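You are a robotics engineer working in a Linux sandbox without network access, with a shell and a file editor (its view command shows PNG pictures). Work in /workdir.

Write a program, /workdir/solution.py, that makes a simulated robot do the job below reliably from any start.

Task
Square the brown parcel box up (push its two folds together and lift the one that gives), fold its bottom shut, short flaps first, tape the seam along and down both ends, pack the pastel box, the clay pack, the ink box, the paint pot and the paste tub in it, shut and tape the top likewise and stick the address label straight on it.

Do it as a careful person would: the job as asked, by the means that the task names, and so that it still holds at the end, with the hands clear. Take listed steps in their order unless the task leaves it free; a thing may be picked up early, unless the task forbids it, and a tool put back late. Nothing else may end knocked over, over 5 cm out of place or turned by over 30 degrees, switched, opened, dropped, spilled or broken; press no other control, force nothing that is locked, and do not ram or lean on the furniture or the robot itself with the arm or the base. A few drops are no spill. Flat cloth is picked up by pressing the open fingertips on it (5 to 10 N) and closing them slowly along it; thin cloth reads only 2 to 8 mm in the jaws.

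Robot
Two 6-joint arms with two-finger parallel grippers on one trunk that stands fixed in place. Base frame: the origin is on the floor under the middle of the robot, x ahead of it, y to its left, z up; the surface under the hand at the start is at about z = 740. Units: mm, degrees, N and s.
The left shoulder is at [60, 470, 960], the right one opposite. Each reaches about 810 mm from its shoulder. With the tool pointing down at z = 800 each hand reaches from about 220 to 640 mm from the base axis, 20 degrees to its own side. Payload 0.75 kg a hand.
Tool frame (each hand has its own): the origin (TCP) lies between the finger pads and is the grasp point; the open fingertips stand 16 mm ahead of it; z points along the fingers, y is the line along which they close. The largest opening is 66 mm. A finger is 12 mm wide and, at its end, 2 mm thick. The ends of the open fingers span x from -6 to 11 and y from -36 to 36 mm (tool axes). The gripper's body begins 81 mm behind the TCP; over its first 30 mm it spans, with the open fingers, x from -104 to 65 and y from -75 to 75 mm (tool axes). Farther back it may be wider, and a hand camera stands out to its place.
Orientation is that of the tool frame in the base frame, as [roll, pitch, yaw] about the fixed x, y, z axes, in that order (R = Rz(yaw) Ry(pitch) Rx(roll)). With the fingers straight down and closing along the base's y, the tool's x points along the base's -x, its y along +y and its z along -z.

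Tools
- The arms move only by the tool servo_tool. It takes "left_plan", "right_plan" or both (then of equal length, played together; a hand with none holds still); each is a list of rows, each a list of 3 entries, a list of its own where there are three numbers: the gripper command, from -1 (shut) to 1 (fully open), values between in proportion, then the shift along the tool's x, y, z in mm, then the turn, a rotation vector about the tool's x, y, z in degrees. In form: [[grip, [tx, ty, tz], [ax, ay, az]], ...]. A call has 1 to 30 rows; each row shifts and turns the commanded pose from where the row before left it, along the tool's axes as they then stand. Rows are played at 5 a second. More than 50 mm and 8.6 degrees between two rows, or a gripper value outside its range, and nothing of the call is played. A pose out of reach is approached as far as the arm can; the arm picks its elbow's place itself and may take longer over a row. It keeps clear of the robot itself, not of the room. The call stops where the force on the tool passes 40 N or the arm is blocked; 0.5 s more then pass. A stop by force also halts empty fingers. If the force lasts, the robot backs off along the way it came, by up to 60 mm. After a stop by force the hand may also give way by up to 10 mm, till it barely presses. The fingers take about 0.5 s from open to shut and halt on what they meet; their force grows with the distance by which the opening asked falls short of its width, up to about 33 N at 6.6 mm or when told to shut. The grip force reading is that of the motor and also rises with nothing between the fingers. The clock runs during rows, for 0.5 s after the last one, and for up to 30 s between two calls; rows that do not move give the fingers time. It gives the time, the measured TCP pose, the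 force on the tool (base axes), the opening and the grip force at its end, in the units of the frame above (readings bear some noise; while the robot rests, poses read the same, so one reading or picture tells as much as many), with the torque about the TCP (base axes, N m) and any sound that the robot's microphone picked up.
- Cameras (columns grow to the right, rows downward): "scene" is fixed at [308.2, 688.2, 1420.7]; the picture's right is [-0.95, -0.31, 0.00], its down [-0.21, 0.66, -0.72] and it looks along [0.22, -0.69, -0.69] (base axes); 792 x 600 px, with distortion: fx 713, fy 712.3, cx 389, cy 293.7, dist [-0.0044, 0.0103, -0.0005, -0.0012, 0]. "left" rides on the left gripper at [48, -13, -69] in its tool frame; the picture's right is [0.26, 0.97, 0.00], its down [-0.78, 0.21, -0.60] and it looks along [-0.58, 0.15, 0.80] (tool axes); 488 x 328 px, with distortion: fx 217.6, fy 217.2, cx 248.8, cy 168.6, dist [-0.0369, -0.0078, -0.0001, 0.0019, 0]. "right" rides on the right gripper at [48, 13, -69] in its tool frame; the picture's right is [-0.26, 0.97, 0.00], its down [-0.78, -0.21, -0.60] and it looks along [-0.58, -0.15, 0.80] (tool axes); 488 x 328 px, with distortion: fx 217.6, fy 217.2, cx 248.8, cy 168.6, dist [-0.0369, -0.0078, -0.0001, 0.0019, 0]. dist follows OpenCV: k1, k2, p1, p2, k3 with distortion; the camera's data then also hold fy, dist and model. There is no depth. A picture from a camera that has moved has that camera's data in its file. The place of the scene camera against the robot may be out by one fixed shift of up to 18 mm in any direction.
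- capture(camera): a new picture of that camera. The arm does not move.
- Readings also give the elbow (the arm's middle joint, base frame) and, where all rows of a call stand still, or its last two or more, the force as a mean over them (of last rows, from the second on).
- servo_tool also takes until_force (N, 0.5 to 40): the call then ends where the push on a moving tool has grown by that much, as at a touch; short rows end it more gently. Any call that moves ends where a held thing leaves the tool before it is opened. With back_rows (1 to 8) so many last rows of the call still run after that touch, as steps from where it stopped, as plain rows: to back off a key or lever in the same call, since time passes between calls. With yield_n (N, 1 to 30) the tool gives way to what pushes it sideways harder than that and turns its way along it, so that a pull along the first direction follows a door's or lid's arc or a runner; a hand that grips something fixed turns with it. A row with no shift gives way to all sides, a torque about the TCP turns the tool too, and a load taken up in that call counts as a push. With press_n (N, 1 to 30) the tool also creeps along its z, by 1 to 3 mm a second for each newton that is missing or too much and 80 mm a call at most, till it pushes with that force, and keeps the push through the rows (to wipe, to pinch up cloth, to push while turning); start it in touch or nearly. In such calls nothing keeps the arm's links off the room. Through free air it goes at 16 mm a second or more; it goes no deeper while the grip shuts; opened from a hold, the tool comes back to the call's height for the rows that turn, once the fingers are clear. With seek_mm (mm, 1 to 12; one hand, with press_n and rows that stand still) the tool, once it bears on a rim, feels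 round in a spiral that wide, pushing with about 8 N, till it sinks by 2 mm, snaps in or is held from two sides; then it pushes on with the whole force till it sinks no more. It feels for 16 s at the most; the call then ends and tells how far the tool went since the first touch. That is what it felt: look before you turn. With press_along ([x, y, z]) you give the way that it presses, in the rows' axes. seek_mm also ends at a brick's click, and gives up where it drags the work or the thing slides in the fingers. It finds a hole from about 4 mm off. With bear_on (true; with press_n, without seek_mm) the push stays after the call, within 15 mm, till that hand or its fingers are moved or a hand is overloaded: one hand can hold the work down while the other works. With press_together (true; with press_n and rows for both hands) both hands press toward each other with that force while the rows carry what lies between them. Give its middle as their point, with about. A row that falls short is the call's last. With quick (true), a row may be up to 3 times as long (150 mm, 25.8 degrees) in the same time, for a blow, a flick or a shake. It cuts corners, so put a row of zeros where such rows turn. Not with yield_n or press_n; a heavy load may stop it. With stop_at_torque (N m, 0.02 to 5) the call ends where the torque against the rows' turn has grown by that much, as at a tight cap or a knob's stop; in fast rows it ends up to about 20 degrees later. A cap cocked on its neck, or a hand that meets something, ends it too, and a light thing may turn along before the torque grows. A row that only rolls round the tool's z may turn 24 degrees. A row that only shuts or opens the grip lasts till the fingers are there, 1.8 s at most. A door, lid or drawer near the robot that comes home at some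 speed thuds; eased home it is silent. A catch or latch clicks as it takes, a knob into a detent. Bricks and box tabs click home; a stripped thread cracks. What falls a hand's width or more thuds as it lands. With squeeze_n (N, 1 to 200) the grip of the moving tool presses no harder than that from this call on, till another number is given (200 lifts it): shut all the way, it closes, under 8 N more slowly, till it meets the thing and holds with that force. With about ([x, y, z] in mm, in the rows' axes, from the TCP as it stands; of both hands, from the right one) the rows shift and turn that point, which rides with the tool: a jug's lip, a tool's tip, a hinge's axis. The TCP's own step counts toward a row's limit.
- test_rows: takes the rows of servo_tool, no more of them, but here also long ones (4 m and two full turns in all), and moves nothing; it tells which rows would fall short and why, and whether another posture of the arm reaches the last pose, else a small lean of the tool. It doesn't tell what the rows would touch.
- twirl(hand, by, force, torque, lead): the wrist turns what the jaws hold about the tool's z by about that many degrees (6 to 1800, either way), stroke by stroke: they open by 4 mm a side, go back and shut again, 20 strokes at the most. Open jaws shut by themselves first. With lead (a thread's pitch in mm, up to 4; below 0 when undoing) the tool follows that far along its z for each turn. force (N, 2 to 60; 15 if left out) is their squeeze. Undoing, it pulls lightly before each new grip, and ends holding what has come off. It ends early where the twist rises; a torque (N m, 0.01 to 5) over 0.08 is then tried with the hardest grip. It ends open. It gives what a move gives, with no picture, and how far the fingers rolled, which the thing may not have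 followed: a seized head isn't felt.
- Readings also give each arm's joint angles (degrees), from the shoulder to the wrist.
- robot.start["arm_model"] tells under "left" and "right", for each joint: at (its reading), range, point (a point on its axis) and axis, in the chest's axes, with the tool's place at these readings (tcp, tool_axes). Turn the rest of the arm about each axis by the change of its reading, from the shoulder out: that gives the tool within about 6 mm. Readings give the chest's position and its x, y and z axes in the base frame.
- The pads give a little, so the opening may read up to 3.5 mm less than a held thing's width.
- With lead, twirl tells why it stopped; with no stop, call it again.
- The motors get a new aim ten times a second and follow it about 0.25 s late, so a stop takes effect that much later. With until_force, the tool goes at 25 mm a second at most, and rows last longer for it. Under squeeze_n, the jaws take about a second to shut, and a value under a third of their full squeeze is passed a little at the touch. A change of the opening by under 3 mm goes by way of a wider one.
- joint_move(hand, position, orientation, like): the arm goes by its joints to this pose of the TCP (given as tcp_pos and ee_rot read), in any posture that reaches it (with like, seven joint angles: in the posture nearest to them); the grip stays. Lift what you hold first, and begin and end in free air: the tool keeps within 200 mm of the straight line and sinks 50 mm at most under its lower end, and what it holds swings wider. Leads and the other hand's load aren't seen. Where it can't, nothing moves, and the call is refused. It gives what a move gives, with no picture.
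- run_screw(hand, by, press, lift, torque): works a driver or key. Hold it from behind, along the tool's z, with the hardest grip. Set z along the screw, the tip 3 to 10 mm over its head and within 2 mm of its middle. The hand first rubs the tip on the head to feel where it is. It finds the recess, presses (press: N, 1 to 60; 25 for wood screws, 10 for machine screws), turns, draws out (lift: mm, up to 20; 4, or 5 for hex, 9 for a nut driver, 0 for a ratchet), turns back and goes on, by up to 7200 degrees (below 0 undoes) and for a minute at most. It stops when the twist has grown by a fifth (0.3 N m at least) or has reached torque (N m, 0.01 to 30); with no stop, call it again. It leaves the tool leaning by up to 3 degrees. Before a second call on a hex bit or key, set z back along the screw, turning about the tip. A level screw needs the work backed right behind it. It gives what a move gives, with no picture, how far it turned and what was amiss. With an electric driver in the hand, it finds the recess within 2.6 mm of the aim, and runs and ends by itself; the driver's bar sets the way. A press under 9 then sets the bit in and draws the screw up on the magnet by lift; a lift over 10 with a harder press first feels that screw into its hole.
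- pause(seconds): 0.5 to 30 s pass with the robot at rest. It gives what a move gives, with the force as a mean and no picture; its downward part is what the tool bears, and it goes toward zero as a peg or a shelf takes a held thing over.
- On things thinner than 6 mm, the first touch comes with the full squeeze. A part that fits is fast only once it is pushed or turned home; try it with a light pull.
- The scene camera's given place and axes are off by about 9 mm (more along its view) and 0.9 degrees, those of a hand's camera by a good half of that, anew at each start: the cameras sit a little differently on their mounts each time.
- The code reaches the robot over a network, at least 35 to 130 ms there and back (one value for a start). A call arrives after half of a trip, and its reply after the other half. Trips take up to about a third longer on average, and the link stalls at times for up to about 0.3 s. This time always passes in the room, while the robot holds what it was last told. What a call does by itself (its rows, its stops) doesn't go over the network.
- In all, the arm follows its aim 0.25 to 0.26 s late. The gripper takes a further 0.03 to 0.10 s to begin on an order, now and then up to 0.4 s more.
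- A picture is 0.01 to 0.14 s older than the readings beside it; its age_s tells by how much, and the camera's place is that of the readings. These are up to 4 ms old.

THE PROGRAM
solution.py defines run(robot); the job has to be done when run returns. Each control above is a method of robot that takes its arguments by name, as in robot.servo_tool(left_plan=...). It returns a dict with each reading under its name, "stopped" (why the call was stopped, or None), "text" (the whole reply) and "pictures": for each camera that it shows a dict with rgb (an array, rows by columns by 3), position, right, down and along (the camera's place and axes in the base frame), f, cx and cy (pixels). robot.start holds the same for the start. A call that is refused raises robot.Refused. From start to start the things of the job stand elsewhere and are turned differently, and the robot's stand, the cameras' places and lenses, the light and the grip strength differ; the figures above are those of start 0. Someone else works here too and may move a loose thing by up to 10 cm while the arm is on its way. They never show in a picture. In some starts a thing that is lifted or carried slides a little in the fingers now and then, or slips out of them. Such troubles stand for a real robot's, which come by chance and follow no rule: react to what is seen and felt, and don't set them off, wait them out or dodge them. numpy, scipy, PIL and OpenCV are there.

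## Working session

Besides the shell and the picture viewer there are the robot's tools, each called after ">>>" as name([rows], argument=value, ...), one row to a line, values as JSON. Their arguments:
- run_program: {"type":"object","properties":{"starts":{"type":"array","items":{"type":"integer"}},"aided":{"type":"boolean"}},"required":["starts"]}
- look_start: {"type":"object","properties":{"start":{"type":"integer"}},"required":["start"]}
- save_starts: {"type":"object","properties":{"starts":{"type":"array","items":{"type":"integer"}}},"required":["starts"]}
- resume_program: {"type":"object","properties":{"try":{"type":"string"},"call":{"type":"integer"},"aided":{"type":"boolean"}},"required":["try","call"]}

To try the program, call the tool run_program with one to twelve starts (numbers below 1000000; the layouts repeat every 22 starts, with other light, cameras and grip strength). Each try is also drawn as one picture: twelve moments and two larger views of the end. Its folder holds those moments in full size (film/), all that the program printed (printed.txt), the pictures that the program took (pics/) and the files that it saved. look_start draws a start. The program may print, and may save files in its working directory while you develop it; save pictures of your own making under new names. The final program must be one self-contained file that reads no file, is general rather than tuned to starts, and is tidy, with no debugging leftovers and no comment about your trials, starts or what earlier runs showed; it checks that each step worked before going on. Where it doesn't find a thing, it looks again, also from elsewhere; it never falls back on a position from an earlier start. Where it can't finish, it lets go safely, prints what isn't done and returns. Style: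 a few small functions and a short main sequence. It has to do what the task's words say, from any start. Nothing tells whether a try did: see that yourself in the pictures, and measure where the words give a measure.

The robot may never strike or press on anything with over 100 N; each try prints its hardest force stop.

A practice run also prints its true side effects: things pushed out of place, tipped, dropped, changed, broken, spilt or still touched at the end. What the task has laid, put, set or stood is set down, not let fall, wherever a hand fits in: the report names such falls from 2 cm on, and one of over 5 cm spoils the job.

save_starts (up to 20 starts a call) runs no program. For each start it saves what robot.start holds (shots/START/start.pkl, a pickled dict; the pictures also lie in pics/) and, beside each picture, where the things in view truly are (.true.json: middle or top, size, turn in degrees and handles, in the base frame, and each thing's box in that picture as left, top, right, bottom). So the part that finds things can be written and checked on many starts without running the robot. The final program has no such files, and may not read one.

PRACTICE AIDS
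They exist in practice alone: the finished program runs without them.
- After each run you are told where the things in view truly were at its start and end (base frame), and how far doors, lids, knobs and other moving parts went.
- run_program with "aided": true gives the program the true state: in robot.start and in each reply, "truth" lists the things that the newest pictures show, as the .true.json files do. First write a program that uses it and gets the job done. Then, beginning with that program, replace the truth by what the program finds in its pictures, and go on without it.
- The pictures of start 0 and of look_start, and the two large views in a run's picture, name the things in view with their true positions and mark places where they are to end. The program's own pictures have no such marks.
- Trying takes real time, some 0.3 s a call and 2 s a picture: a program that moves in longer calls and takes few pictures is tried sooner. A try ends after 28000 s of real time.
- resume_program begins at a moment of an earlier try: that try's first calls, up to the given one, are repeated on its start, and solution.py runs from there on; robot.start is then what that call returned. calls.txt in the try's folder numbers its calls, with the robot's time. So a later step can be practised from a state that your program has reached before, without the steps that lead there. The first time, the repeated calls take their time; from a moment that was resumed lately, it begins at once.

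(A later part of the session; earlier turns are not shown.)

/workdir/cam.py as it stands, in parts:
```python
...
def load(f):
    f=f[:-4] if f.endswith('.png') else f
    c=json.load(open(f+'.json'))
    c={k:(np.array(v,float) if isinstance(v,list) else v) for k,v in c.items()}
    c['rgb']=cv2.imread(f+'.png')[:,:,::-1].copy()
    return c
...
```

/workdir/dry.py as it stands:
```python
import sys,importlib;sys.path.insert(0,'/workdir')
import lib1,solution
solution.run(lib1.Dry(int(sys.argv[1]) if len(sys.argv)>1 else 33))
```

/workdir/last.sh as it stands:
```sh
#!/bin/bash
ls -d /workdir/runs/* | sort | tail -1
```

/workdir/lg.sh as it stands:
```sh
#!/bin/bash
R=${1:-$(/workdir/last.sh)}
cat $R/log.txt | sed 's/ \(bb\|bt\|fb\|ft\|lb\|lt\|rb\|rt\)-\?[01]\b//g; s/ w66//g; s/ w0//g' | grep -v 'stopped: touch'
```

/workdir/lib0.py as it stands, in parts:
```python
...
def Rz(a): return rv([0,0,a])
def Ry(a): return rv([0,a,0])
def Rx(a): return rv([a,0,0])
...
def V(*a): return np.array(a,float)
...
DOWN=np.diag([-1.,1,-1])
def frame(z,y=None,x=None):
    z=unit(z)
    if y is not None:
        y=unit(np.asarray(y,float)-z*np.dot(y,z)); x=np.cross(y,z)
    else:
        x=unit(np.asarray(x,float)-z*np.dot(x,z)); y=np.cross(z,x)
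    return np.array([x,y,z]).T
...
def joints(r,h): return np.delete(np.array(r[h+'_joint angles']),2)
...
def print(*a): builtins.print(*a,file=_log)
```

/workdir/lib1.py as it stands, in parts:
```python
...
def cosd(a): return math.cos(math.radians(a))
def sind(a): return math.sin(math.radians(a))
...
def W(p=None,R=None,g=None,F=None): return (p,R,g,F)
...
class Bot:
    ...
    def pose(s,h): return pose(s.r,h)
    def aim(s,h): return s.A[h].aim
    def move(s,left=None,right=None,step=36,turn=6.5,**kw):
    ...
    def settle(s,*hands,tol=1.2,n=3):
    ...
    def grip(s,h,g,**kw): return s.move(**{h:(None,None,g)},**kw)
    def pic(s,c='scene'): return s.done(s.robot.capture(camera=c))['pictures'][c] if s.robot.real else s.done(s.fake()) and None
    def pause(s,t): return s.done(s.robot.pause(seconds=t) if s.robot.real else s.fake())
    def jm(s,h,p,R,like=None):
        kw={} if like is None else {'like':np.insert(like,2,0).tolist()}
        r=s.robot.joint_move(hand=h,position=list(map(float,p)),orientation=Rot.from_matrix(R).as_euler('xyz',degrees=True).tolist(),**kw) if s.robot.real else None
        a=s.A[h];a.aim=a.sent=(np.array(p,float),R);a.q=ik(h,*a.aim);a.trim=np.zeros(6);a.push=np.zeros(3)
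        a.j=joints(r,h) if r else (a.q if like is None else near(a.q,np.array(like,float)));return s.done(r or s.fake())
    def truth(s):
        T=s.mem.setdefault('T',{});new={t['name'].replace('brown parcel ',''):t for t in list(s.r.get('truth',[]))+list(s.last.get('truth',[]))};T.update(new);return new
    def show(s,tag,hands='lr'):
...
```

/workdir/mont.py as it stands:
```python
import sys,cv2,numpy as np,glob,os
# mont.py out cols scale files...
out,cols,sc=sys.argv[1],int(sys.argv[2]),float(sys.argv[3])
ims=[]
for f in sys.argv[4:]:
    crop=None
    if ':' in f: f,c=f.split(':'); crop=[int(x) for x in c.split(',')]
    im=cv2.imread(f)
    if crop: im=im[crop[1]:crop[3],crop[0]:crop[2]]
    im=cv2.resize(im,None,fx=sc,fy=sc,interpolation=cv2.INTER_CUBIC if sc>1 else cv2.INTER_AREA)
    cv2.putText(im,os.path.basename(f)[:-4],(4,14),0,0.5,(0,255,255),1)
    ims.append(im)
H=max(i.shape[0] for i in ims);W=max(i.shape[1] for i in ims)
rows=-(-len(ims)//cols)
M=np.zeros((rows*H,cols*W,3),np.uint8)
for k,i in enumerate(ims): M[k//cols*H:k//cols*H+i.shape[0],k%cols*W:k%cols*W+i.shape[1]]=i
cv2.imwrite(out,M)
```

```bash
cd /workdir; R=$(./last.sh); ls $R/film | head -20; cat $R/calls.txt | sed -n 13,26p | tr '\n' ';'; python3 - <<'EOF'
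import pickle
from lib1 import *
import builtins
S=pickle.load(open('runs/025_start33/state.pkl','rb'))
for n in range(13,25):
    A,_,_,r=S[n];builtins.print(n,pose(r,'left')[0],A['left'].aim[0],A['left'].sent[0],np.array(r['left_contact_force']),joints(r,'left'),(r['stopped'] or '')[:150])
EOF
```

```text
00_18s.png
01_24s.png
02_34s.png
03_37s.png
04_50s.png
05_61s.png
06_67s.png
07_78s.png
08_86s.png
09_92s.png
10_106s.png
11_115s.png
13 19.3 s servo_tool;14 20.3 s servo_tool;15 21.4 s servo_tool;16 22.5 s servo_tool;17 24.0 s servo_tool;18 26.1 s servo_tool;19 27.0 s servo_tool;20 28.1 s servo_tool;21 29.2 s servo_tool;22 30.2 s servo_tool;23 31.3 s servo_tool;24 33.0 s servo_tool;25 34.3 s servo_tool;26 35.6 s servo_tool;13 [447.1 147.7 792.1] [443.6 146.8 781.6] [449.3 144.  798.7] [ 4.8 -2.9 -3.3] [ 31.5  36.4  93.7  33.2  41.4 -84.6] 
14 [444.2 146.9 785.9] [443.6 146.8 781.6] [442.2 144.1 778.1] [ 1.  -1.4  2. ] [ 31.6  37.   94.   34.4  41.2 -85.2] 
15 [443.5 146.4 781.6] [443.6 146.8 781.6] [441.4 144.7 773.4] [ 1.1 -1.2  1.7] [ 31.7  37.5  94.2  34.5  40.5 -85.3] 
16 [443.  146.2 781.3] [443.6 146.8 781.6] [441.4 144.7 773.4] [ 1.  -0.3  1.4] [ 31.8  37.5  94.2  34.5  40.5 -85.3] 
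17 [439.9 148.3 766.2] [439.9 148.3 766.2] [442.5 144.  767.1] [ 1.  -0.6 -1.2] [ 31.8  39.3  94.2  34.9  39.9 -86. ] stopped in row 1 (left hand): the force on the tool changed by as much as was asked; the commanded pose now lies on the row's line, as far along as th
18 [440.5 147.7 766.2] [439.9 148.3 766.2] [442.5 144.  767.1] [ 3.2 -0.7 -0.7] [ 31.8  39.3  94.3  35.2  39.6 -86.4] stopped in row 1 (right hand): the force on the tool changed by as much as was asked; the commanded pose now lies on the row's line, as far along as t
19 [442.5 144.3 768.6] [443.5 142.8 768.2] [445.  138.2 766.1] [-4.1  3.4 -0.1] [ 32.1  39.3  93.6  34.9  39.6 -85.7] 
20 [443.8 142.2 768. ] [443.5 142.8 768.2] [447.1 135.8 766.1] [-4.   2.5  1.8] [ 32.1  39.7  93.2  35.2  39.6 -86.3] 
21 [444. 142. 768.] [443.5 142.8 768.2] [447.1 135.8 766.1] [-3.6  2.7  0.9] [ 32.1  39.7  93.1  35.2  39.6 -86.3] 
22 [442.9 144.  768.8] [443.5 142.8 768.2] [447.1 137.3 776.3] [ 4.6 -2.4 -2.9] [ 32.1  39.2  93.8  34.9  39.1 -85.8] 
23 [443.6 137.1 766.5] [443.2 135.8 767.2] [446.9 130.1 765.3] [-4.4  2.7  2. ] [ 32.8  40.1  92.6  34.9  39.2 -85.1] 
24 [413.3  87.3 776. ] [443.2 135.8 767.2] [417.3  80.1 777.9] [-1.8  0.7  1. ] [ 38.1  40.2  91.7  41.1  39.1 -84.6] 
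```

```bash
cd /workdir; cat > solution.py <<'EOF'
import sys,time; sys.path.insert(0,'/workdir')
from lib1 import *
def boxframe(b):
    t=b.truth().get('box inside') if b.robot.real else dict(top=[400,15,823],yaw=-90)
    B=Rz(t['yaw']+90);O=V(*t['top'][:2],740)+B@V(40,0,0)
    return B,(lambda x,y,z:O+B@V(x,y,z))
def run(robot):
    b=Bot(robot,('023_start33',12))
    L=lambda a:Rz(-90)@Ry(-a)@DOWN
    R=lambda a:Rz(90)@Ry(-a)@DOWN
    for la,ra,hl,hr in ((25,25,0,4),(25,0,0,1),(32,25,0,3)):
        B,P=boxframe(b);b.show(f'try {la} {ra}')
        RL,RR=B@L(la),B@R(ra);tl=RL@V(5,0,16);tr=RR@V(5,0,16)
        b.move(left=W(P(0,130,20)-tl,RL,-.9),right=W(P(0,-290,20)-tr,RR,-.9));b.settle('left','right')
        b.move(left=W(P(0,130,-7)-tl),right=W(P(0,-290,-7)-tr),step=4);b.show('table')
        dl=b.pose('left')[0][2]+tl[2]-740;dr=b.pose('right')[0][2]+tr[2]-740;print(dl,dr)
        b.move(left=W(P(0,128,dl+4)-tl),right=W(P(0,-288,dr+hr+2)-tr))
        b.move(left=W(P(0,119,dl+hl)-tl),right=W(P(0,-279,dr+hr)-tr),step=3);b.settle('right',tol=.7);b.show('touch')
        if la==25 and ra==25: b.pic('left');b.pic('right')
        b.move(left=W(F=B@V(0,-4,-2)),right=W(F=B@V(0,4,0)));b.show('sq')
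        b.move(left=W(F=B@V(0,-13,-2)),right=W(F=B@V(0,13,0)));b.show('sq')
        for z in (10,25):
            b.move(right=W(P(0,-279+z*z/320,dr+hr+z)-tr),step=5);b.show(f'up{z}')
        b.pic()
        b.move(right=W(P(0,-279,dr+hr+3)-tr),step=8)
        b.move(left=W(F=[0,0,0]),right=W(F=[0,0,0]))
        b.move(left=W(P(0,135,20)-tl),right=W(P(0,-295,20)-tr));b.show('rel')
EOF
python3 dry.py | grep -v '^[#[]'
```

```text
-7.0 -7.0
-7.0 -7.0
-7.0 -7.0
```

>>> resume_program(try="023_start33", call=12, aided=true)

```text
start 33: the program ran to its end; ended at 82 s after 54 calls; force stops 0; side effects: none; picture: runs/026_start33/film.png
truly, at the start (base frame, mm): brown parcel box middle [465.0, -25.0, 742.0], turned -90.0 degrees; pastel box middle [524.0, 411.0, 757.0], turned 19.0 degrees; brown parcel box inside top [425.0, -25.0, 823.0], turned -90.0 degrees; clay pack middle [508.0, 320.0, 760.0], turned 19.0 degrees; ink box middle [529.0, 243.0, 773.0], turned 19.0 degrees; paint pot middle [607.0, 355.0, 769.0], turned 109.0 degrees; paste tub middle [619.0, 274.0, 764.0], turned 109.0 degrees; address label middle [679.0, -180.0, 815.0], turned -90.0 degrees; goods tray middle [550.0, 335.0, 745.0], turned 19.0 degrees; brown parcel box front bottom flap middle [379.0, -25.0, 742.0], turned to 0.0 degrees (shut 90.0, open 0.0); brown parcel box left bottom flap middle [383.0, 5.0, 748.0], turned to 0.0 degrees (shut 90.0, open 0.0); brown parcel box back bottom flap middle [379.0, -185.0, 751.0], turned to 0.0 degrees (shut 90.0, open 0.0); brown parcel box right bottom flap middle [383.0, -215.0, 745.0], turned to -0.0 degrees (shut 90.0, open 0.0); brown parcel box left wall middle [465.0, 5.0, 748.0], turned to 2.0 degrees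 (shut 90.0, open 0.0); brown parcel box back wall middle [465.0, -185.0, 751.0], turned to 178.0 degrees (shut 90.0, open 0.0); brown parcel box right wall middle [465.0, -215.0, 745.0], turned to 2.0 degrees (shut 90.0, open 0.0)
truly, at the end (base frame, mm): brown parcel box middle [434.0, 131.0, 742.0], turned -101.0 degrees; pastel box middle [541.0, 450.0, 757.0], turned 13.0 degrees; brown parcel box inside top [396.0, 139.0, 823.0], turned -101.0 degrees; clay pack middle [517.0, 363.0, 760.0], turned 14.0 degrees; ink box middle [530.0, 284.0, 773.0], turned 13.0 degrees; paint pot middle [619.0, 386.0, 769.0], turned 103.0 degrees; paste tub middle [622.0, 305.0, 764.0], turned 103.0 degrees; address label middle [679.0, -180.0, 815.0], turned -90.0 degrees; brown parcel box left wall middle [440.0, 161.0, 748.0], turned to 2.0 degrees (shut 90.0, open 0.0); brown parcel box left top flap middle [521.0, 145.0, 748.0], turned to -0.1 degrees (shut 90.0, open 0.0); brown parcel box left bottom flap middle [360.0, 177.0, 749.0], turned to -0.1 degrees (shut 90.0, open 0.0); brown parcel box right wall middle [397.0, -55.0, 745.0], turned to 2.0 degrees (shut 90.0, open 0.0); brown parcel box right top flap middle [478.0, -71.0, 745.0], turned to 0.0 degrees (shut 90.0, open 0.0); brown parcel box front top flap middle [519.0, 115.0, 742.0], turned to 0.3 degrees (shut 90.0, open 0.0); brown parcel box front bottom flap middle [350.0, 148.0, 742.0], turned to 0.3 degrees (shut 90.0, open 0.0); goods tray middle [561.0, 374.0, 745.0], turned 13.0 degrees
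truly, parts that move: brown parcel box front bottom flap turns from 90 (shut) to 0 (open) degrees: 0 at the start, 0 to 0.4 on the way, 0.3 at the end; brown parcel box left bottom flap turns from 90 (shut) to 0 (open) degrees: 0 at the start, -0.1 to 0 on the way, -0.1 at the end; brown parcel box back bottom flap turns from 90 (shut) to 0 (open) degrees: 0 at the start, 0 to 0.1 on the way, 0.1 at the end; brown parcel box right bottom flap turns from 90 (shut) to 0 (open) degrees: -0 at the start, -0 to 0.1 on the way, 0.1 at the end; brown parcel box left wall turns from 90 (shut) to 0 (open) degrees: 2 at the start, 2 to 2.2 on the way, 2 at the end; brown parcel box back wall turns from 90 (shut) to 0 (open) degrees: 178 at the start, 177.9 to 178 on the way, 178 at the end; brown parcel box right wall turns from 90 (shut) to 0 (open) degrees: 2 at the start, 2 to 2.1 on the way, 2 at the end; brown parcel box right top flap turns from 90 (shut) to 0 (open) degrees: 0 at the start, 0 to 0 on the way, 0 at the end
```

```bash
cd /workdir; R=$(./last.sh); ./lg.sh; python3 mont.py v/a.png 2 1.5 $(ls $R/pics/*left.png | tail -1) $(ls $R/pics/*right.png | tail -1) 
```

```text
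#12 try 25 25 t18 l:[435 116 806] e[2 0 12] F[2 -1 -2] r:[433 -174 809] e[0 2 8] F[0 1 -3] | box[439 15 742] y-92 t0 lw2 rw2
#17 table t25 l:[445 145 756] e[1 -2 7] F[-6 7 9] w3 r:[432 -276 758] e[3 2 8] F[-12 -8 24] w1 | box[439 15 742] y-92 t0 lw2 rw2
-0.31401590128996304 1.3859840987100824
#22 touch t30 l:[443 135 759] e[0 -1 3] F[-3 2 2] w4 r:[428 -267 762] e[-1 0 0] F[1 0 2] w3 | box[439 15 742] y-92 t0 lw2 rw2
#25 sq t32 l:[440 130 759] e[-3 -6 3] F[-3 5 3] w4 r:[427 -264 761] e[-2 2 -1] F[-2 -4 1] w3 | box[439 15 742] y-92 t0 lw2 rw2
#26 sq t33 l:[440 118 764] e[-4 -18 8] F[-2 7 2] w4 r:[427 -258 764] e[-2 8 2] F[-2 -7 1] w3 | box[438 21 742] y-92 t0 lw2 rw2
#27 up10 t34 l:[418 93 766] e[-25 -43 10] F[-2 2 1] w4 r:[412 -229 778] e[-18 37 6] F[-1 0 -3] w2 | box[431 41 742] y-92 t0 lw2 rw2
#28 up25 t36 l:[416 92 766] e[-27 -44 10] F[-2 1 2] w4 r:[414 -225 795] e[-15 40 8] F[1 1 -3] w2 | box[431 41 742] y-92 t0 lw2 rw2
#32 rel t40 l:[447 151 782] e[3 0 5] F[5 -3 -2] w4 r:[429 -282 777] e[0 1 0] F[4 1 -2] w2 | box[448 72 742] y-94 t0 lw2 rw2
#32 try 25 0 t40 l:[447 151 782] e[3 0 5] F[5 -3 -2] w4 r:[429 -282 777] e[0 1 0] F[4 1 -2] w2 | box[448 72 742] y-94 t0 lw2 rw2
#37 table t47 l:[457 205 757] e[0 1 7] F[-13 8 16] w2 r:[430 -212 755] e[2 0 6] F[-6 -6 11] w2 | box[448 72 742] y-94 t0 lw2 rw2
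0.08598409871012791 -0.7000000000000455
#42 touch t53 l:[459 193 760] e[2 0 4] F[-2 2 2] w4 r:[430 -201 756] e[2 0 0] F[-3 -2 2] w2 | box[448 72 742] y-94 t0 lw2 rw2
#43 sq t54 l:[456 186 761] e[0 -7 4] F[-3 6 4] w4 r:[431 -197 757] e[2 4 1] F[-3 -7 1] w2 | box[449 75 742] y-95 t0 lw2 rw2
#44 sq t55 l:[438 153 766] e[-18 -41 10] F[-1 2 0] w4 r:[422 -172 759] e[-7 29 2] F[-4 -9 1] w2 | box[444 100 742] y-96 t0 lw2 rw2
#45 up10 t56 l:[435 149 767] e[-21 -44 11] F[-4 6 8] w4 r:[420 -170 768] e[-9 31 1] F[0 -6 -5] w2 | box[443 102 745] y-96 t2 lw2 rw2
#46 up25 t58 l:[436 149 770] e[-20 -44 13] F[-6 8 12] w4 r:[420 -169 782] e[-9 30 1] F[2 -7 -6] w2 | box[443 102 749] y-96 t4 lw2 rw2
#50 rel t62 l:[458 210 781] e[1 1 4] F[5 -2 -4] w4 r:[427 -216 779] e[-1 1 3] F[4 4 -2] w3 | box[441 110 742] y-97 t0 lw2 rw2
#50 try 32 25 t62 l:[458 210 781] e[1 1 4] F[5 -2 -4] w4 r:[427 -216 779] e[-1 1 3] F[4 4 -2] w3 | box[441 110 742] y-97 t0 lw2 rw2
#54 table t68 l:[459 244 756] e[1 1 7] F[-10 5 14] w3 r:[406 -182 758] e[0 -2 9] F[-16 -16 27] w1 | box[441 110 742] y-97 t0 lw2 rw2
0.2816341403311071 1.8859840987100824
#58 touch t73 l:[458 233 759] e[1 1 2] F[-4 1 2] w4 r:[407 -169 761] e[0 0 0] F[4 2 -4] w2 | box[441 110 742] y-97 t0 lw2 rw2
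#59 sq t74 l:[455 224 760] e[-2 -9 4] F[-2 4 3] w4 r:[406 -166 763] e[-1 3 2] F[4 -2 -2] w2 | box[441 110 742] y-97 t0 lw2 rw2
#60 sq t75 l:[454 212 765] e[-3 -21 8] F[-1 8 4] w4 r:[406 -163 764] e[-2 6 2] F[0 -10 -4] w2 | box[439 113 742] y-98 t0 lw2 rw2
#61 up10 t76 l:[442 192 766] e[-15 -40 10] F[-2 5 6] w4 r:[396 -153 772] e[-12 16 0] F[1 -7 -4] w2 | box[435 122 744] y-100 t1 lw2 rw2
#62 up25 t78 l:[442 193 767] e[-15 -40 11] F[-4 6 11] w4 r:[399 -152 788] e[-9 15 1] F[-3 -13 -5] w2 | box[436 122 749] y-99 t4 lw2 rw2
#66 rel t82 l:[462 249 779] e[3 1 3] F[5 -1 -2] w4 r:[405 -184 779] e[0 1 3] F[3 2 -4] w3 | box[434 131 742] y-101 t0 lw2 rw2
```

View /workdir/v/a.png

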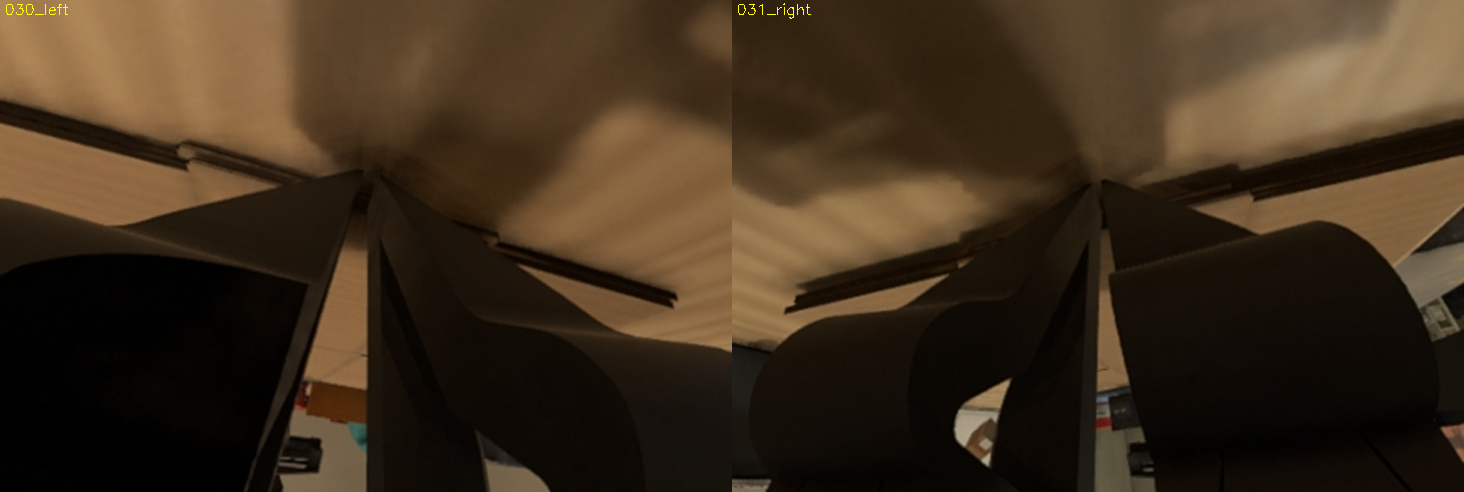

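```bash
cd /workdir; cat > solution.py <<'EOF'
import sys,time; sys.path.insert(0,'/workdir')
from lib1 import *
def boxframe(b):
    t=b.truth().get('box inside') if b.robot.real else dict(top=[400,15,823],yaw=-90)
    B=Rz(t['yaw']+90);O=V(*t['top'][:2],740)+B@V(40,0,0)
    return B,(lambda x,y,z:O+B@V(x,y,z))
def run(robot):
    b=Bot(robot,('023_start33',12))
    R=lambda a:Rz(90)@Ry(-a)@DOWN
    B,P=boxframe(b)
    RL=B@Rx(-36)@DOWN;tl=RL@V(0,0,16)
    b.move(left=W(P(-25,122,30)-tl,RL,-1));b.settle('left')
    b.move(left=W(P(-25,120,-7)-tl),step=4);b.show('table')
    for ra,hr in ((28,3),(28,0.5),(0,1),(28,5)):
        B,P=boxframe(b);b.show(f'try {ra} {hr}')
        RR=B@R(ra);tr=RR@V(5,0,16)
        b.move(right=W(P(-25,-290,20)-tr,RR,-.9));b.settle('right')
        b.move(right=W(P(-25,-290,-4)-tr),step=4)
        dr=b.pose('right')[0][2]+tr[2]-740;print(dr)
        b.move(right=W(P(-25,-288,dr+hr+2)-tr))
        b.move(right=W(P(-25,-277,dr+hr)-tr),step=3);b.settle('right',tol=.7);b.show('touch')
        b.move(right=W(F=B@V(0,4,-1)));b.show('sq')
        b.move(right=W(F=B@V(0,13,-3)));b.show('sq')
        for z in (10,20,35):
            b.move(right=W(P(-25,-277+z*z/320,dr+hr+z)-tr),step=5);b.show(f'up{z}')
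        b.move(right=W(P(-25,-277,dr+hr+3)-tr),step=8)
        b.move(right=W(F=[0,0,0]))
        b.move(right=W(P(-25,-290,20)-tr));b.show('rel')
EOF
python3 dry.py | grep -v '^[#[]'
```

```text
-4.0
-4.0
-4.0
-4.0
```

>>> resume_program(try="023_start33", call=12, aided=true)

```text
start 33: the program ran to its end; ended at 115 s after 71 calls; force stops 0; side effects: pc carton is still touched; picture: runs/027_start33/film.png
truly, at the start (base frame, mm): brown parcel box middle [465.0, -25.0, 742.0], turned -90.0 degrees; pastel box middle [524.0, 411.0, 757.0], turned 19.0 degrees; brown parcel box inside top [425.0, -25.0, 823.0], turned -90.0 degrees; clay pack middle [508.0, 320.0, 760.0], turned 19.0 degrees; ink box middle [529.0, 243.0, 773.0], turned 19.0 degrees; paint pot middle [607.0, 355.0, 769.0], turned 109.0 degrees; paste tub middle [619.0, 274.0, 764.0], turned 109.0 degrees; address label middle [679.0, -180.0, 815.0], turned -90.0 degrees; goods tray middle [550.0, 335.0, 745.0], turned 19.0 degrees; brown parcel box front bottom flap middle [379.0, -25.0, 742.0], turned to 0.0 degrees (shut 90.0, open 0.0); brown parcel box left bottom flap middle [383.0, 5.0, 748.0], turned to 0.0 degrees (shut 90.0, open 0.0); brown parcel box back bottom flap middle [379.0, -185.0, 751.0], turned to 0.0 degrees (shut 90.0, open 0.0); brown parcel box right bottom flap middle [383.0, -215.0, 745.0], turned to -0.0 degrees (shut 90.0, open 0.0); brown parcel box left wall middle [465.0, 5.0, 748.0], turned to 2.0 degrees (shut 90.0, open 0.0); brown parcel box back wall middle [465.0, -185.0, 751.0], turned to 178.0 degrees (shut 90.0, open 0.0); brown parcel box right wall middle [465.0, -215.0, 745.0], turned to 2.0 degrees (shut 90.0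, open 0.0)
truly, at the end (base frame, mm): brown parcel box middle [450.0, 37.0, 745.0], turned -97.0 degrees; pastel box middle [524.0, 411.0, 757.0], turned 19.0 degrees; brown parcel box inside top [410.0, 40.0, 826.0], turned -97.0 degrees; clay pack middle [508.0, 320.0, 760.0], turned 19.0 degrees; ink box middle [529.0, 243.0, 773.0], turned 19.0 degrees; paint pot middle [607.0, 355.0, 769.0], turned 109.0 degrees; paste tub middle [619.0, 274.0, 764.0], turned 109.0 degrees; address label middle [679.0, -180.0, 815.0], turned -90.0 degrees; brown parcel box left wall middle [453.0, 67.0, 752.0], turned to 2.0 degrees (shut 90.0, open 0.0); brown parcel box left bottom flap middle [371.0, 76.0, 752.0], turned to 0.0 degrees (shut 90.0, open 0.0); brown parcel box right wall middle [428.0, -152.0, 742.0], turned to 2.0 degrees (shut 90.0, open 0.0); brown parcel box right bottom flap middle [346.0, -142.0, 742.0], turned to 0.0 degrees (shut 90.0, open 0.0); brown parcel box front bottom flap middle [364.0, 47.0, 745.0], turned to 0.0 degrees (shut 90.0, open 0.0); brown parcel box left top flap middle [535.0, 58.0, 752.0], turned to 0.0 degrees (shut 90.0, open 0.0); brown parcel box back wall middle [432.0, -122.0, 750.0], turned to 178.0 degrees (shut 90.0, open 0.0); brown parcel box back bottom flap middle [346.0, -112.0, 750.0], turned to 0.1 degrees (shut 90.0, open 0.0)
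truly, parts that move: brown parcel box front bottom flap turns from 90 (shut) to 0 (open) degrees: 0 at the start, 0 to 0.1 on the way, 0 at the end; brown parcel box left bottom flap turns from 90 (shut) to 0 (open) degrees: 0 at the start, 0 to 0 on the way, 0 at the end; brown parcel box back bottom flap turns from 90 (shut) to 0 (open) degrees: 0 at the start, 0 to 0.1 on the way, 0.1 at the end; brown parcel box right bottom flap turns from 90 (shut) to 0 (open) degrees: -0 at the start, -0 to -0 on the way, 0 at the end; brown parcel box left wall turns from 90 (shut) to 0 (open) degrees: 2 at the start, 2 to 14.8 on the way, 2 at the end; brown parcel box back wall turns from 90 (shut) to 0 (open) degrees: 178 at the start, 165.2 to 178 on the way, 178 at the end; brown parcel box right wall turns from 90 (shut) to 0 (open) degrees: 2 at the start, 2 to 14.8 on the way, 2 at the end; brown parcel box right top flap turns from 90 (shut) to 0 (open) degrees: 0 at the start, 0 to 0 on the way, 0 at the end
```

```bash
cd /workdir; ./lg.sh
```

```text
#17 table t28 l:[422 144 752] e[3 -1 6] F[-8 8 12] r:[436 -173 812] e[3 3 11] F[2 1 -2] | box[439 15 742] y-92 t0 lw2 rw2
#17 try 28 3 t28 l:[422 144 752] e[3 -1 6] F[-8 8 12] r:[436 -173 812] e[3 3 11] F[2 1 -2] | box[439 15 742] y-92 t0 lw2 rw2
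1.2254807003278074
#26 touch t39 l:[423 143 752] e[4 -2 6] F[-5 5 11] r:[405 -264 761] e[0 1 0] F[-3 -1 1] w2 | box[440 17 742] y-92 t0 lw2 rw2
#27 sq t40 l:[423 143 752] e[4 -2 6] F[-6 6 10] r:[403 -256 761] e[-2 8 0] F[-2 -2 2] w2 | box[442 23 742] y-93 t0 lw2 rw2
#28 sq t42 l:[432 152 752] e[14 7 6] F[-2 7 8] r:[398 -245 763] e[-6 19 2] F[-3 -8 2] w2 | box[443 33 742] y-95 t0 lw2 rw2
#29 up10 t43 l:[435 154 752] e[16 10 6] F[-2 8 9] r:[399 -242 775] e[-5 22 4] F[2 -6 -4] w2 | box[444 35 746] y-95 t2 lw2 rw2
#30 up20 t44 l:[435 154 752] e[16 10 6] F[-2 8 9] r:[399 -242 784] e[-6 22 4] F[2 -6 -5] w2 | box[444 35 748] y-95 t3 lw2 rw2
#31 up35 t46 l:[435 155 752] e[17 10 6] F[-2 8 8] r:[399 -240 801] e[-6 21 5] F[0 -7 -3] w2 | box[444 36 753] y-95 t6 lw2 rw2
#34 rel t50 l:[430 148 752] e[11 3 6] F[-3 6 8] r:[404 -276 779] e[0 2 2] F[3 0 -4] w2 | box[442 28 742] y-94 t0 lw2 rw2
#34 try 28 0.5 t50 l:[430 148 752] e[11 3 6] F[-3 6 8] r:[404 -276 779] e[0 2 2] F[3 0 -4] w2 | box[442 28 742] y-94 t0 lw2 rw2
1.6254807003277847
#43 touch t61 l:[430 147 752] e[12 2 6] F[-1 4 7] r:[398 -251 758] e[0 -1 0] F[3 -3 0] w2 | box[442 28 742] y-94 t0 lw2 rw2
#44 sq t62 l:[432 150 752] e[14 5 6] F[-1 5 8] r:[396 -248 758] e[-1 1 0] F[2 -6 -2] w2 | box[443 30 742] y-95 t0 lw2 rw2
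#45 sq t63 l:[441 160 752] e[22 15 6] F[0 10 11] r:[391 -236 761] e[-6 13 2] F[1 -11 -2] w3 | box[447 40 742] y-97 t0 lw2 rw2
#46 up10 t64 l:[441 160 752] e[23 15 6] F[1 10 11] r:[388 -235 769] e[-9 14 0] F[1 -10 -4] w3 | box[447 40 742] y-97 t0 lw5 rw5
#47 up20 t66 l:[441 160 752] e[23 16 6] F[0 10 10] r:[387 -233 780] e[-10 15 1] F[1 -10 -3] w3 | box[446 40 742] y-97 t0 lw9 rw9
#48 up35 t67 l:[442 161 752] e[23 16 6] F[1 10 10] r:[392 -229 797] e[-6 16 4] F[-1 -12 -2] w3 | box[448 40 742] y-97 t0 lw15 rw15
#51 rel t72 l:[430 147 752] e[12 2 6] F[1 2 5] r:[396 -260 780] e[0 2 3] F[2 0 -3] w2 | box[444 27 742] y-94 t0 lw2 rw2
#51 try 0 1 t72 l:[430 147 752] e[12 2 6] F[1 2 5] r:[396 -260 780] e[0 2 3] F[2 0 -3] w2 | box[444 27 742] y-94 t0 lw2 rw2
-0.5
#58 touch t81 l:[431 147 752] e[12 2 6] F[-1 4 8] r:[401 -243 756] e[0 -1 0] F[2 0 3] w3 | box[444 27 743] y-94 t1 lw2 rw2
#59 sq t82 l:[431 147 752] e[12 2 6] F[0 3 6] r:[400 -242 756] e[0 0 -1] F[-1 -8 9] w3 | box[444 28 743] y-94 t1 lw2 rw2
#60 sq t83 l:[434 152 752] e[16 7 6] F[-2 8 12] r:[402 -237 756] e[1 6 0] F[0 -18 10] w2 | box[447 33 743] y-95 t1 lw2 rw2
#61 up10 t85 l:[438 157 752] e[20 12 6] F[-1 11 13] r:[398 -231 763] e[-3 11 -3] F[2 -12 -4] w2 | box[449 37 745] y-96 t0 lw2 rw2
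#62 up20 t86 l:[439 158 752] e[21 13 6] F[-1 10 12] r:[398 -229 775] e[-3 12 -2] F[0 -14 -4] w2 | box[449 39 749] y-96 t2 lw2 rw2
#63 up35 t88 l:[440 158 752] e[21 13 6] F[0 10 11] r:[398 -227 790] e[-3 11 -1] F[-2 -16 -3] w2 | box[450 39 753] y-96 t4 lw2 rw2
#66 rel t92 l:[440 159 752] e[22 14 6] F[1 6 8] r:[400 -253 778] e[-1 3 2] F[3 2 -2] w2 | box[450 39 743] y-97 t1 lw2 rw2
#66 try 28 5 t92 l:[440 159 752] e[22 14 6] F[1 6 8] r:[400 -253 778] e[-1 3 2] F[3 2 -2] w2 | box[450 39 743] y-97 t1 lw2 rw2
1.1254807003277847
#75 touch t103 l:[439 156 752] e[20 12 6] F[1 8 9] r:[391 -237 763] e[0 1 0] F[0 1 -4] w2 | box[450 37 745] y-97 t2 lw2 rw2
#76 sq t104 l:[439 156 752] e[20 12 6] F[1 7 9] r:[390 -233 765] e[-1 5 2] F[0 -2 -1] w2 | box[450 37 745] y-97 t2 lw2 rw2
#77 sq t106 l:[439 156 752] e[20 12 6] F[0 8 9] r:[380 -210 769] e[-10 28 7] F[0 1 -2] w2 | box[450 37 745] y-97 t2 lw2 rw2
#78 up10 t107 l:[439 156 752] e[20 11 6] F[1 7 9] r:[381 -208 780] e[-9 29 7] F[1 1 -3] w2 | box[450 37 745] y-97 t2 lw2 rw2
#79 up20 t109 l:[439 156 752] e[20 11 6] F[1 8 10] r:[380 -207 790] e[-11 30 8] F[-1 0 -3] w2 | box[450 37 745] y-97 t2 lw2 rw2
#80 up35 t110 l:[439 156 752] e[20 11 6] F[0 7 9] r:[380 -202 807] e[-11 32 9] F[0 -1 -3] w2 | box[450 37 745] y-97 t2 lw2 rw2
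#83 rel t115 l:[439 156 752] e[20 11 6] F[1 7 9] r:[389 -251 780] e[0 0 3] F[3 2 -3] w2 | box[450 37 745] y-97 t2 lw2 rw2
```

```bash
cd /workdir; cat > solution.py <<'EOF'
import sys,time; sys.path.insert(0,'/workdir')
from lib1 import *
def run(robot):
    b=Bot(robot)
    b.jm('left',[380,250,1000],DOWN);b.jm('right',[430,-397,950],DOWN)
    b.move(right=([500,-390,860],Ry(25)@DOWN));b.pic('right')
    b.move(right=([450,-397,830],DOWN));b.settle('right');b.pic('right')
    b.move(right=([450,-397,766],DOWN),step=12);b.settle('right');b.show('at')
    b.grip('right',-1);b.show('grip');b.pic('right')
    b.move(right=([450,-397,800],DOWN),step=8);b.pause(1);b.show('lift');print(b.r['right_mean force'],b.r['right_wrist_torque'],b.r['right_finger_force'],b.truth().get('red tape gun'))
    b.move(right=([450,-397,950],DOWN));b.pause(1);b.show('lift');print(b.r['right_mean force'],b.r['right_wrist_torque'],b.truth().get('red tape gun'));b.pic('right');b.pic()
    R=frame(Y,x=Z)
    b.move(right=[([450,-300,1050],Rz(45)@Ry(-45)@DOWN),([450,-100,1050],R)],left=([400,150,900],frame([0.2,-1,0],x=-Z)));b.pause(1);b.show('turned');print(b.r['right_mean force'],b.r['right_wrist_torque']);b.pic('right');b.pic();b.pic('left');print(b.truth().get('red tape gun'))
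EOF
python3 dry.py 2>&1| grep -v '^[#[]' | tail -5; sed -i "s/print(b.r\['right_mean force'\]/print(b.r.get('right_mean force')/g" solution.py; python3 dry.py | grep -v '^[#[]'
```

```text
    ~~~~~~~~~~~~^^^^^^^^^^^^^^^^^^^^^^^^^^^^^^^^^^^^^^^^^^^^^^^^^^^^^^^
  File "/workdir/solution.py", line 10, in run
    b.move(right=([450,-397,800],DOWN),step=8);b.pause(1);b.show('lift');print(b.r['right_mean force'],b.r['right_wrist_torque'],b.r['right_finger_force'],b.truth().get('red tape gun'))
                                                                               ~~~^^^^^^^^^^^^^^^^^^^^
KeyError: 'right_mean force'
None [-0.03, 0.01, -0.01] 0.0 None
None [-0.03, 0.01, -0.01] None
  WARN #16 {'left fast': (-7, 10)}
None [-0.03, 0.01, -0.01]
None/workdir/solution.py:13: UserWarning: Gimbal lock detected. Setting third angle to zero since it is not possible to uniquely determine all angles.
  b.move(right=[([450,-300,1050],Rz(45)@Ry(-45)@DOWN),([450,-100,1050],R)],left=([400,150,900],frame([0.2,-1,0],x=-Z)));b.pause(1);b.show('turned');print(b.r.get('right_mean force'),b.r['right_wrist_torque']);b.pic('right');b.pic();b.pic('left');print(b.truth().get('red tape gun'))
```

>>> run_program(starts=[33], aided=true)

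```text
start 33: the program ran to its end; ended at 30 s after 21 calls; force stops 0; side effects: pc gun is still touched; picture: runs/028_start33/film.png
truly, at the start (base frame, mm): brown parcel box middle [465.0, -25.0, 742.0], turned -90.0 degrees; pastel box middle [524.0, 411.0, 757.0], turned 19.0 degrees; brown parcel box inside top [425.0, -25.0, 823.0], turned -90.0 degrees; clay pack middle [508.0, 320.0, 760.0], turned 19.0 degrees; ink box middle [529.0, 243.0, 773.0], turned 19.0 degrees; paint pot middle [607.0, 355.0, 769.0], turned 109.0 degrees; paste tub middle [619.0, 274.0, 764.0], turned 109.0 degrees; address label middle [679.0, -180.0, 815.0], turned -90.0 degrees; goods tray middle [550.0, 335.0, 745.0], turned 19.0 degrees; brown parcel box front bottom flap middle [379.0, -25.0, 742.0], turned to 0.0 degrees (shut 90.0, open 0.0); brown parcel box left bottom flap middle [383.0, 5.0, 748.0], turned to 0.0 degrees (shut 90.0, open 0.0); brown parcel box back bottom flap middle [379.0, -185.0, 751.0], turned to 0.0 degrees (shut 90.0, open 0.0); brown parcel box right bottom flap middle [383.0, -215.0, 745.0], turned to -0.0 degrees (shut 90.0, open 0.0); brown parcel box left wall middle [465.0, 5.0, 748.0], turned to 2.0 degrees (shut 90.0, open 0.0); brown parcel box back wall middle [465.0, -185.0, 751.0], turned to 178.0 degrees (shut 90.0, open 0.0); brown parcel box right wall middle [465.0, -215.0, 745.0], turned to 2.0 degrees (shut 90.0, open 0.0)
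truly, at the end (base frame, mm): pastel box middle [524.0, 411.0, 757.0], turned 19.0 degrees; brown parcel box inside top [425.0, -25.0, 823.0], turned -90.0 degrees; clay pack middle [508.0, 320.0, 760.0], turned 19.0 degrees; ink box middle [529.0, 243.0, 773.0], turned 19.0 degrees; paint pot middle [607.0, 355.0, 769.0], turned 109.0 degrees; paste tub middle [619.0, 274.0, 764.0], turned 109.0 degrees; address label middle [679.0, -180.0, 815.0], turned -90.0 degrees; red tape gun middle [463.0, -67.0, 996.0], turned 94.0 degrees; brown parcel box left bottom flap middle [383.0, 5.0, 748.0], turned to 0.0 degrees (shut 90.0, open 0.0); brown parcel box left wall middle [465.0, 5.0, 748.0], turned to 2.0 degrees (shut 90.0, open 0.0); brown parcel box front bottom flap middle [379.0, -25.0, 742.0], turned to 0.0 degrees (shut 90.0, open 0.0); brown parcel box left top flap middle [547.0, 5.0, 748.0], turned to 0.0 degrees (shut 90.0, open 0.0); brown parcel box front top flap middle [551.0, -25.0, 742.0], turned to 0.0 degrees (shut 90.0, open 0.0); goods tray middle [550.0, 335.0, 745.0], turned 19.0 degrees; brown parcel box back wall middle [465.0, -185.0, 751.0], turned to 178.0 degrees (shut 90.0, open 0.0); brown parcel box back bottom flap middle [379.0, -185.0, 751.0], turned to 0.0 degrees (shut 90.0, open 0.0)
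truly, parts that move: brown parcel box front bottom flap turns from 90 (shut) to 0 (open) degrees: 0 at the start, 0 to 0 on the way, 0 at the end; brown parcel box left bottom flap turns from 90 (shut) to 0 (open) degrees: 0 at the start, 0 to 0 on the way, 0 at the end; brown parcel box back bottom flap turns from 90 (shut) to 0 (open) degrees: 0 at the start, 0 to 0 on the way, 0 at the end; brown parcel box right bottom flap turns from 90 (shut) to 0 (open) degrees: -0 at the start, -0 to -0 on the way, -0 at the end; brown parcel box left wall turns from 90 (shut) to 0 (open) degrees: 2 at the start, 2 to 2 on the way, 2 at the end; brown parcel box back wall turns from 90 (shut) to 0 (open) degrees: 178 at the start, 178 to 178 on the way, 178 at the end; brown parcel box right wall turns from 90 (shut) to 0 (open) degrees: 2 at the start, 2 to 2 on the way, 2 at the end; brown parcel box left top flap turns from 90 (shut) to 0 (open) degrees: 0 at the start, 0 to 0 on the way, 0 at the end
```

```bash
cd /workdir; R=$(./last.sh); ./lg.sh; python3 mont.py v/a.png 3 1 $(ls $R/pics/*right.png | tail -5) $(ls $R/pics/*left.png | tail -1); python3 mont.py v/b.png 2 1 $(ls $R/pics/*scene.png | tail -2)
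```

```text
#7 at t8 l:[379 250 990] e[-1 0 -10] F[4 -2 0] r:[450 -397 766] e[0 0 0] F[1 0 2] | box[465 -25 742] y-90 t0 rw2
#8 grip t10 l:[379 251 990] e[-1 1 -10] F[4 -2 0] r:[450 -398 766] e[0 -1 0] F[1 1 4] w22 | box[465 -25 742] y-90 t0 rw2
#11 lift t13 l:[379 251 990] e[-1 1 -10] F[3 -3 -1] r:[448 -399 797] e[-2 -2 -3] F[1 -1 -7] w22 | box[465 -25 742] y-90 t0 rw2
[0.39, -0.37, -7.16] [-0.02, 0.07, -0.04] 33.0 {'name': 'red tape gun', 'centre': [496.0, -383.0, 791.0], 'size': [307.0, 125.0, 58.0], 'yaw': -1.0, 'tilt': 9, 'foot_top_z': [735.0, 846.0], 'handles': [[403.0, -399.0, 806.0]]}
#13 lift t17 l:[379 251 991] e[-1 1 -9] F[2 -3 0] r:[447 -399 944] e[-3 -2 -6] F[2 0 -7] w22 | box[465 -25 742] y-90 t0 rw2
[0.79, 0.22, -6.96] [-0.06, 0.11, 0.02] {'name': 'red tape gun', 'centre': [490.0, -385.0, 909.0], 'size': [307.0, 125.0, 58.0], 'yaw': -2.0, 'tilt': 41, 'foot_top_z': [785.0, 1034.0], 'handles': [[420.0, -400.0, 972.0]]}
  WARN #16 {'left fast': (-7, 10)}
#18 turned t29 l:[400 149 900] e[0 -1 0] F[-1 1 2] r:[450 -100 1041] e[0 0 -9] F[0 0 -1] w22 | box[465 -25 742] y-90 t0 lw2
[-0.09, -0.31, -2.63] [-0.21, 0.07, 0.15]
{'name': 'red tape gun', 'centre': [463.0, -67.0, 996.0], 'size': [307.0, 125.0, 58.0], 'yaw': 94.0, 'tilt': 128, 'foot_top_z': [855.0, 1137.0], 'handles': [[450.0, -124.0, 1070.0]]}
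```

View /workdir/v/a.png

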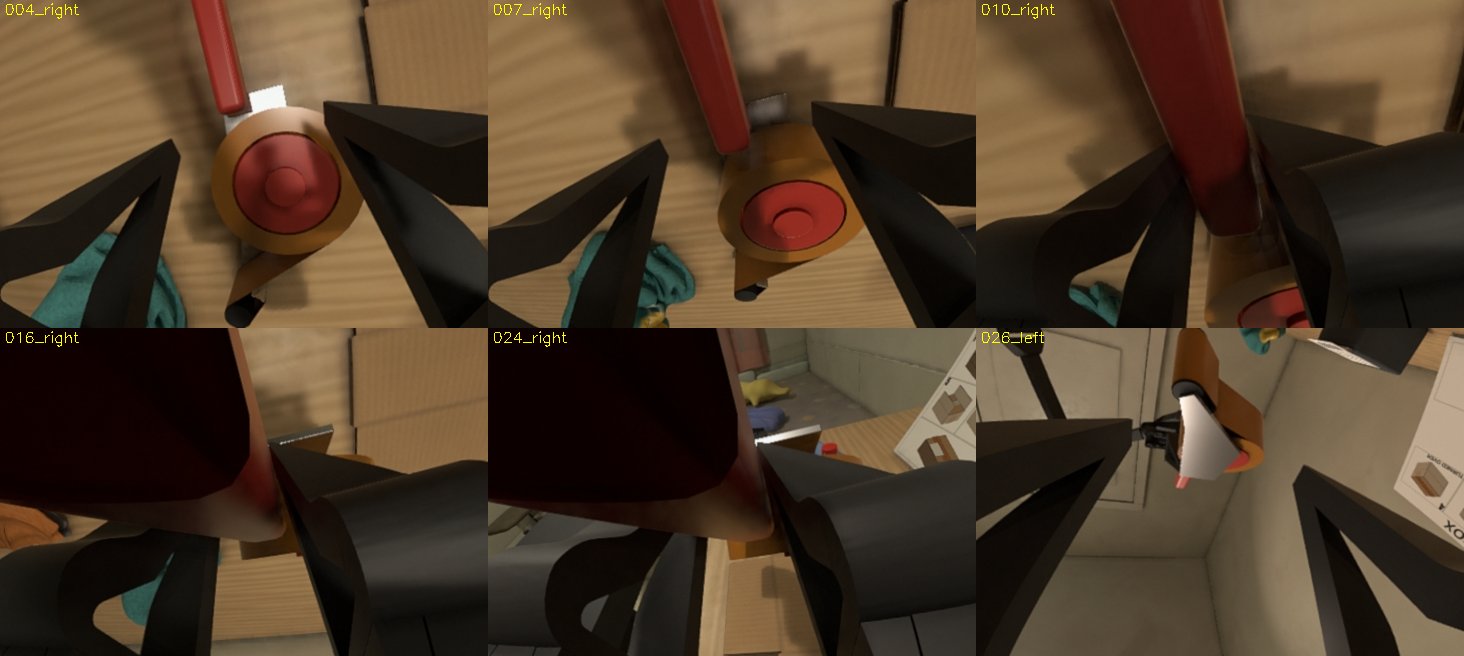

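View /workdir/v/b.png

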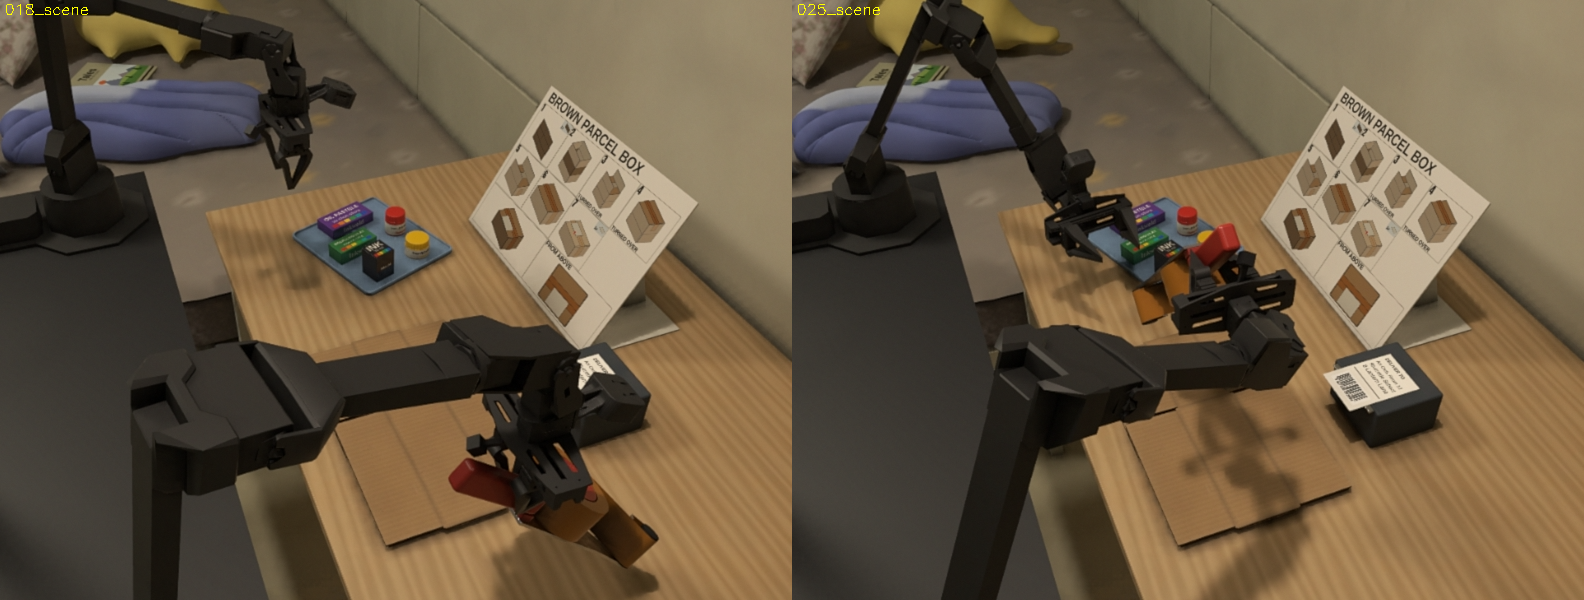

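```bash
cd /workdir; R=runs/028_start33; python3 mont.py v/b.png 3 3.2 $R/pics/004_right.png:190,60,390,328 $R/pics/026_left.png:150,0,320,180 $R/pics/000_scene.png:480,470,700,600
cat > solution.py <<'EOF'
import sys,time; sys.path.insert(0,'/workdir')
from lib1 import *
be=38
G=np.array([[-cosd(be),0,sind(be)],[0,1,0],[-sind(be),0,-cosd(be)]]).T   # gun axes in tool
RO=G@V(192,-31,0)
def gun(p,lean,yaw=0):
    Rg=Rz(yaw)@Ry(-lean)@np.array([-Z,X,-Y]).T
    R=Rg@G.T
    return np.array(p,float)-R@RO,R
def run(robot):
    b=Bot(robot,('028_start33',21))
    RL=frame([0.25,-.5,-1],x=[-1,1,0]);RL=Rz(-60)@Ry(-35)@DOWN
    b.move(left=([400,200,900],RL))
    b.move(left=([440,55,790],RL,1),right=gun([540,-110,820],30));b.settle('right');b.show('over');print(b.truth().get('red tape gun'),b.aim('right'))
    b.move(left=([440,55,755],RL),step=6);b.show('hold');b.pic('left');b.pic()
    b.move(right=gun([540,-110,755],30),step=6);b.show('down');b.pic('left');print(b.truth().get('red tape gun'))
    for x in (500,450,400):
        b.move(right=gun([x,-110,755],30),step=8);b.show(f'{x}');b.pic('left');print(b.truth().get('red tape gun'))
    b.pic()
    b.move(right=gun([370,-110,800],30),step=8);b.show('up');b.pic('left');b.pic()
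EOF
python3 dry.py 2>&1| grep -v '^[#[]' | grep -i 'warn\|reach\|error'
```

```text
/workdir/solution.py:13: UserWarning: Gimbal lock detected. Setting third angle to zero since it is not possible to uniquely determine all angles.
  WARN #22 {'left fast': (0, 9)}
```

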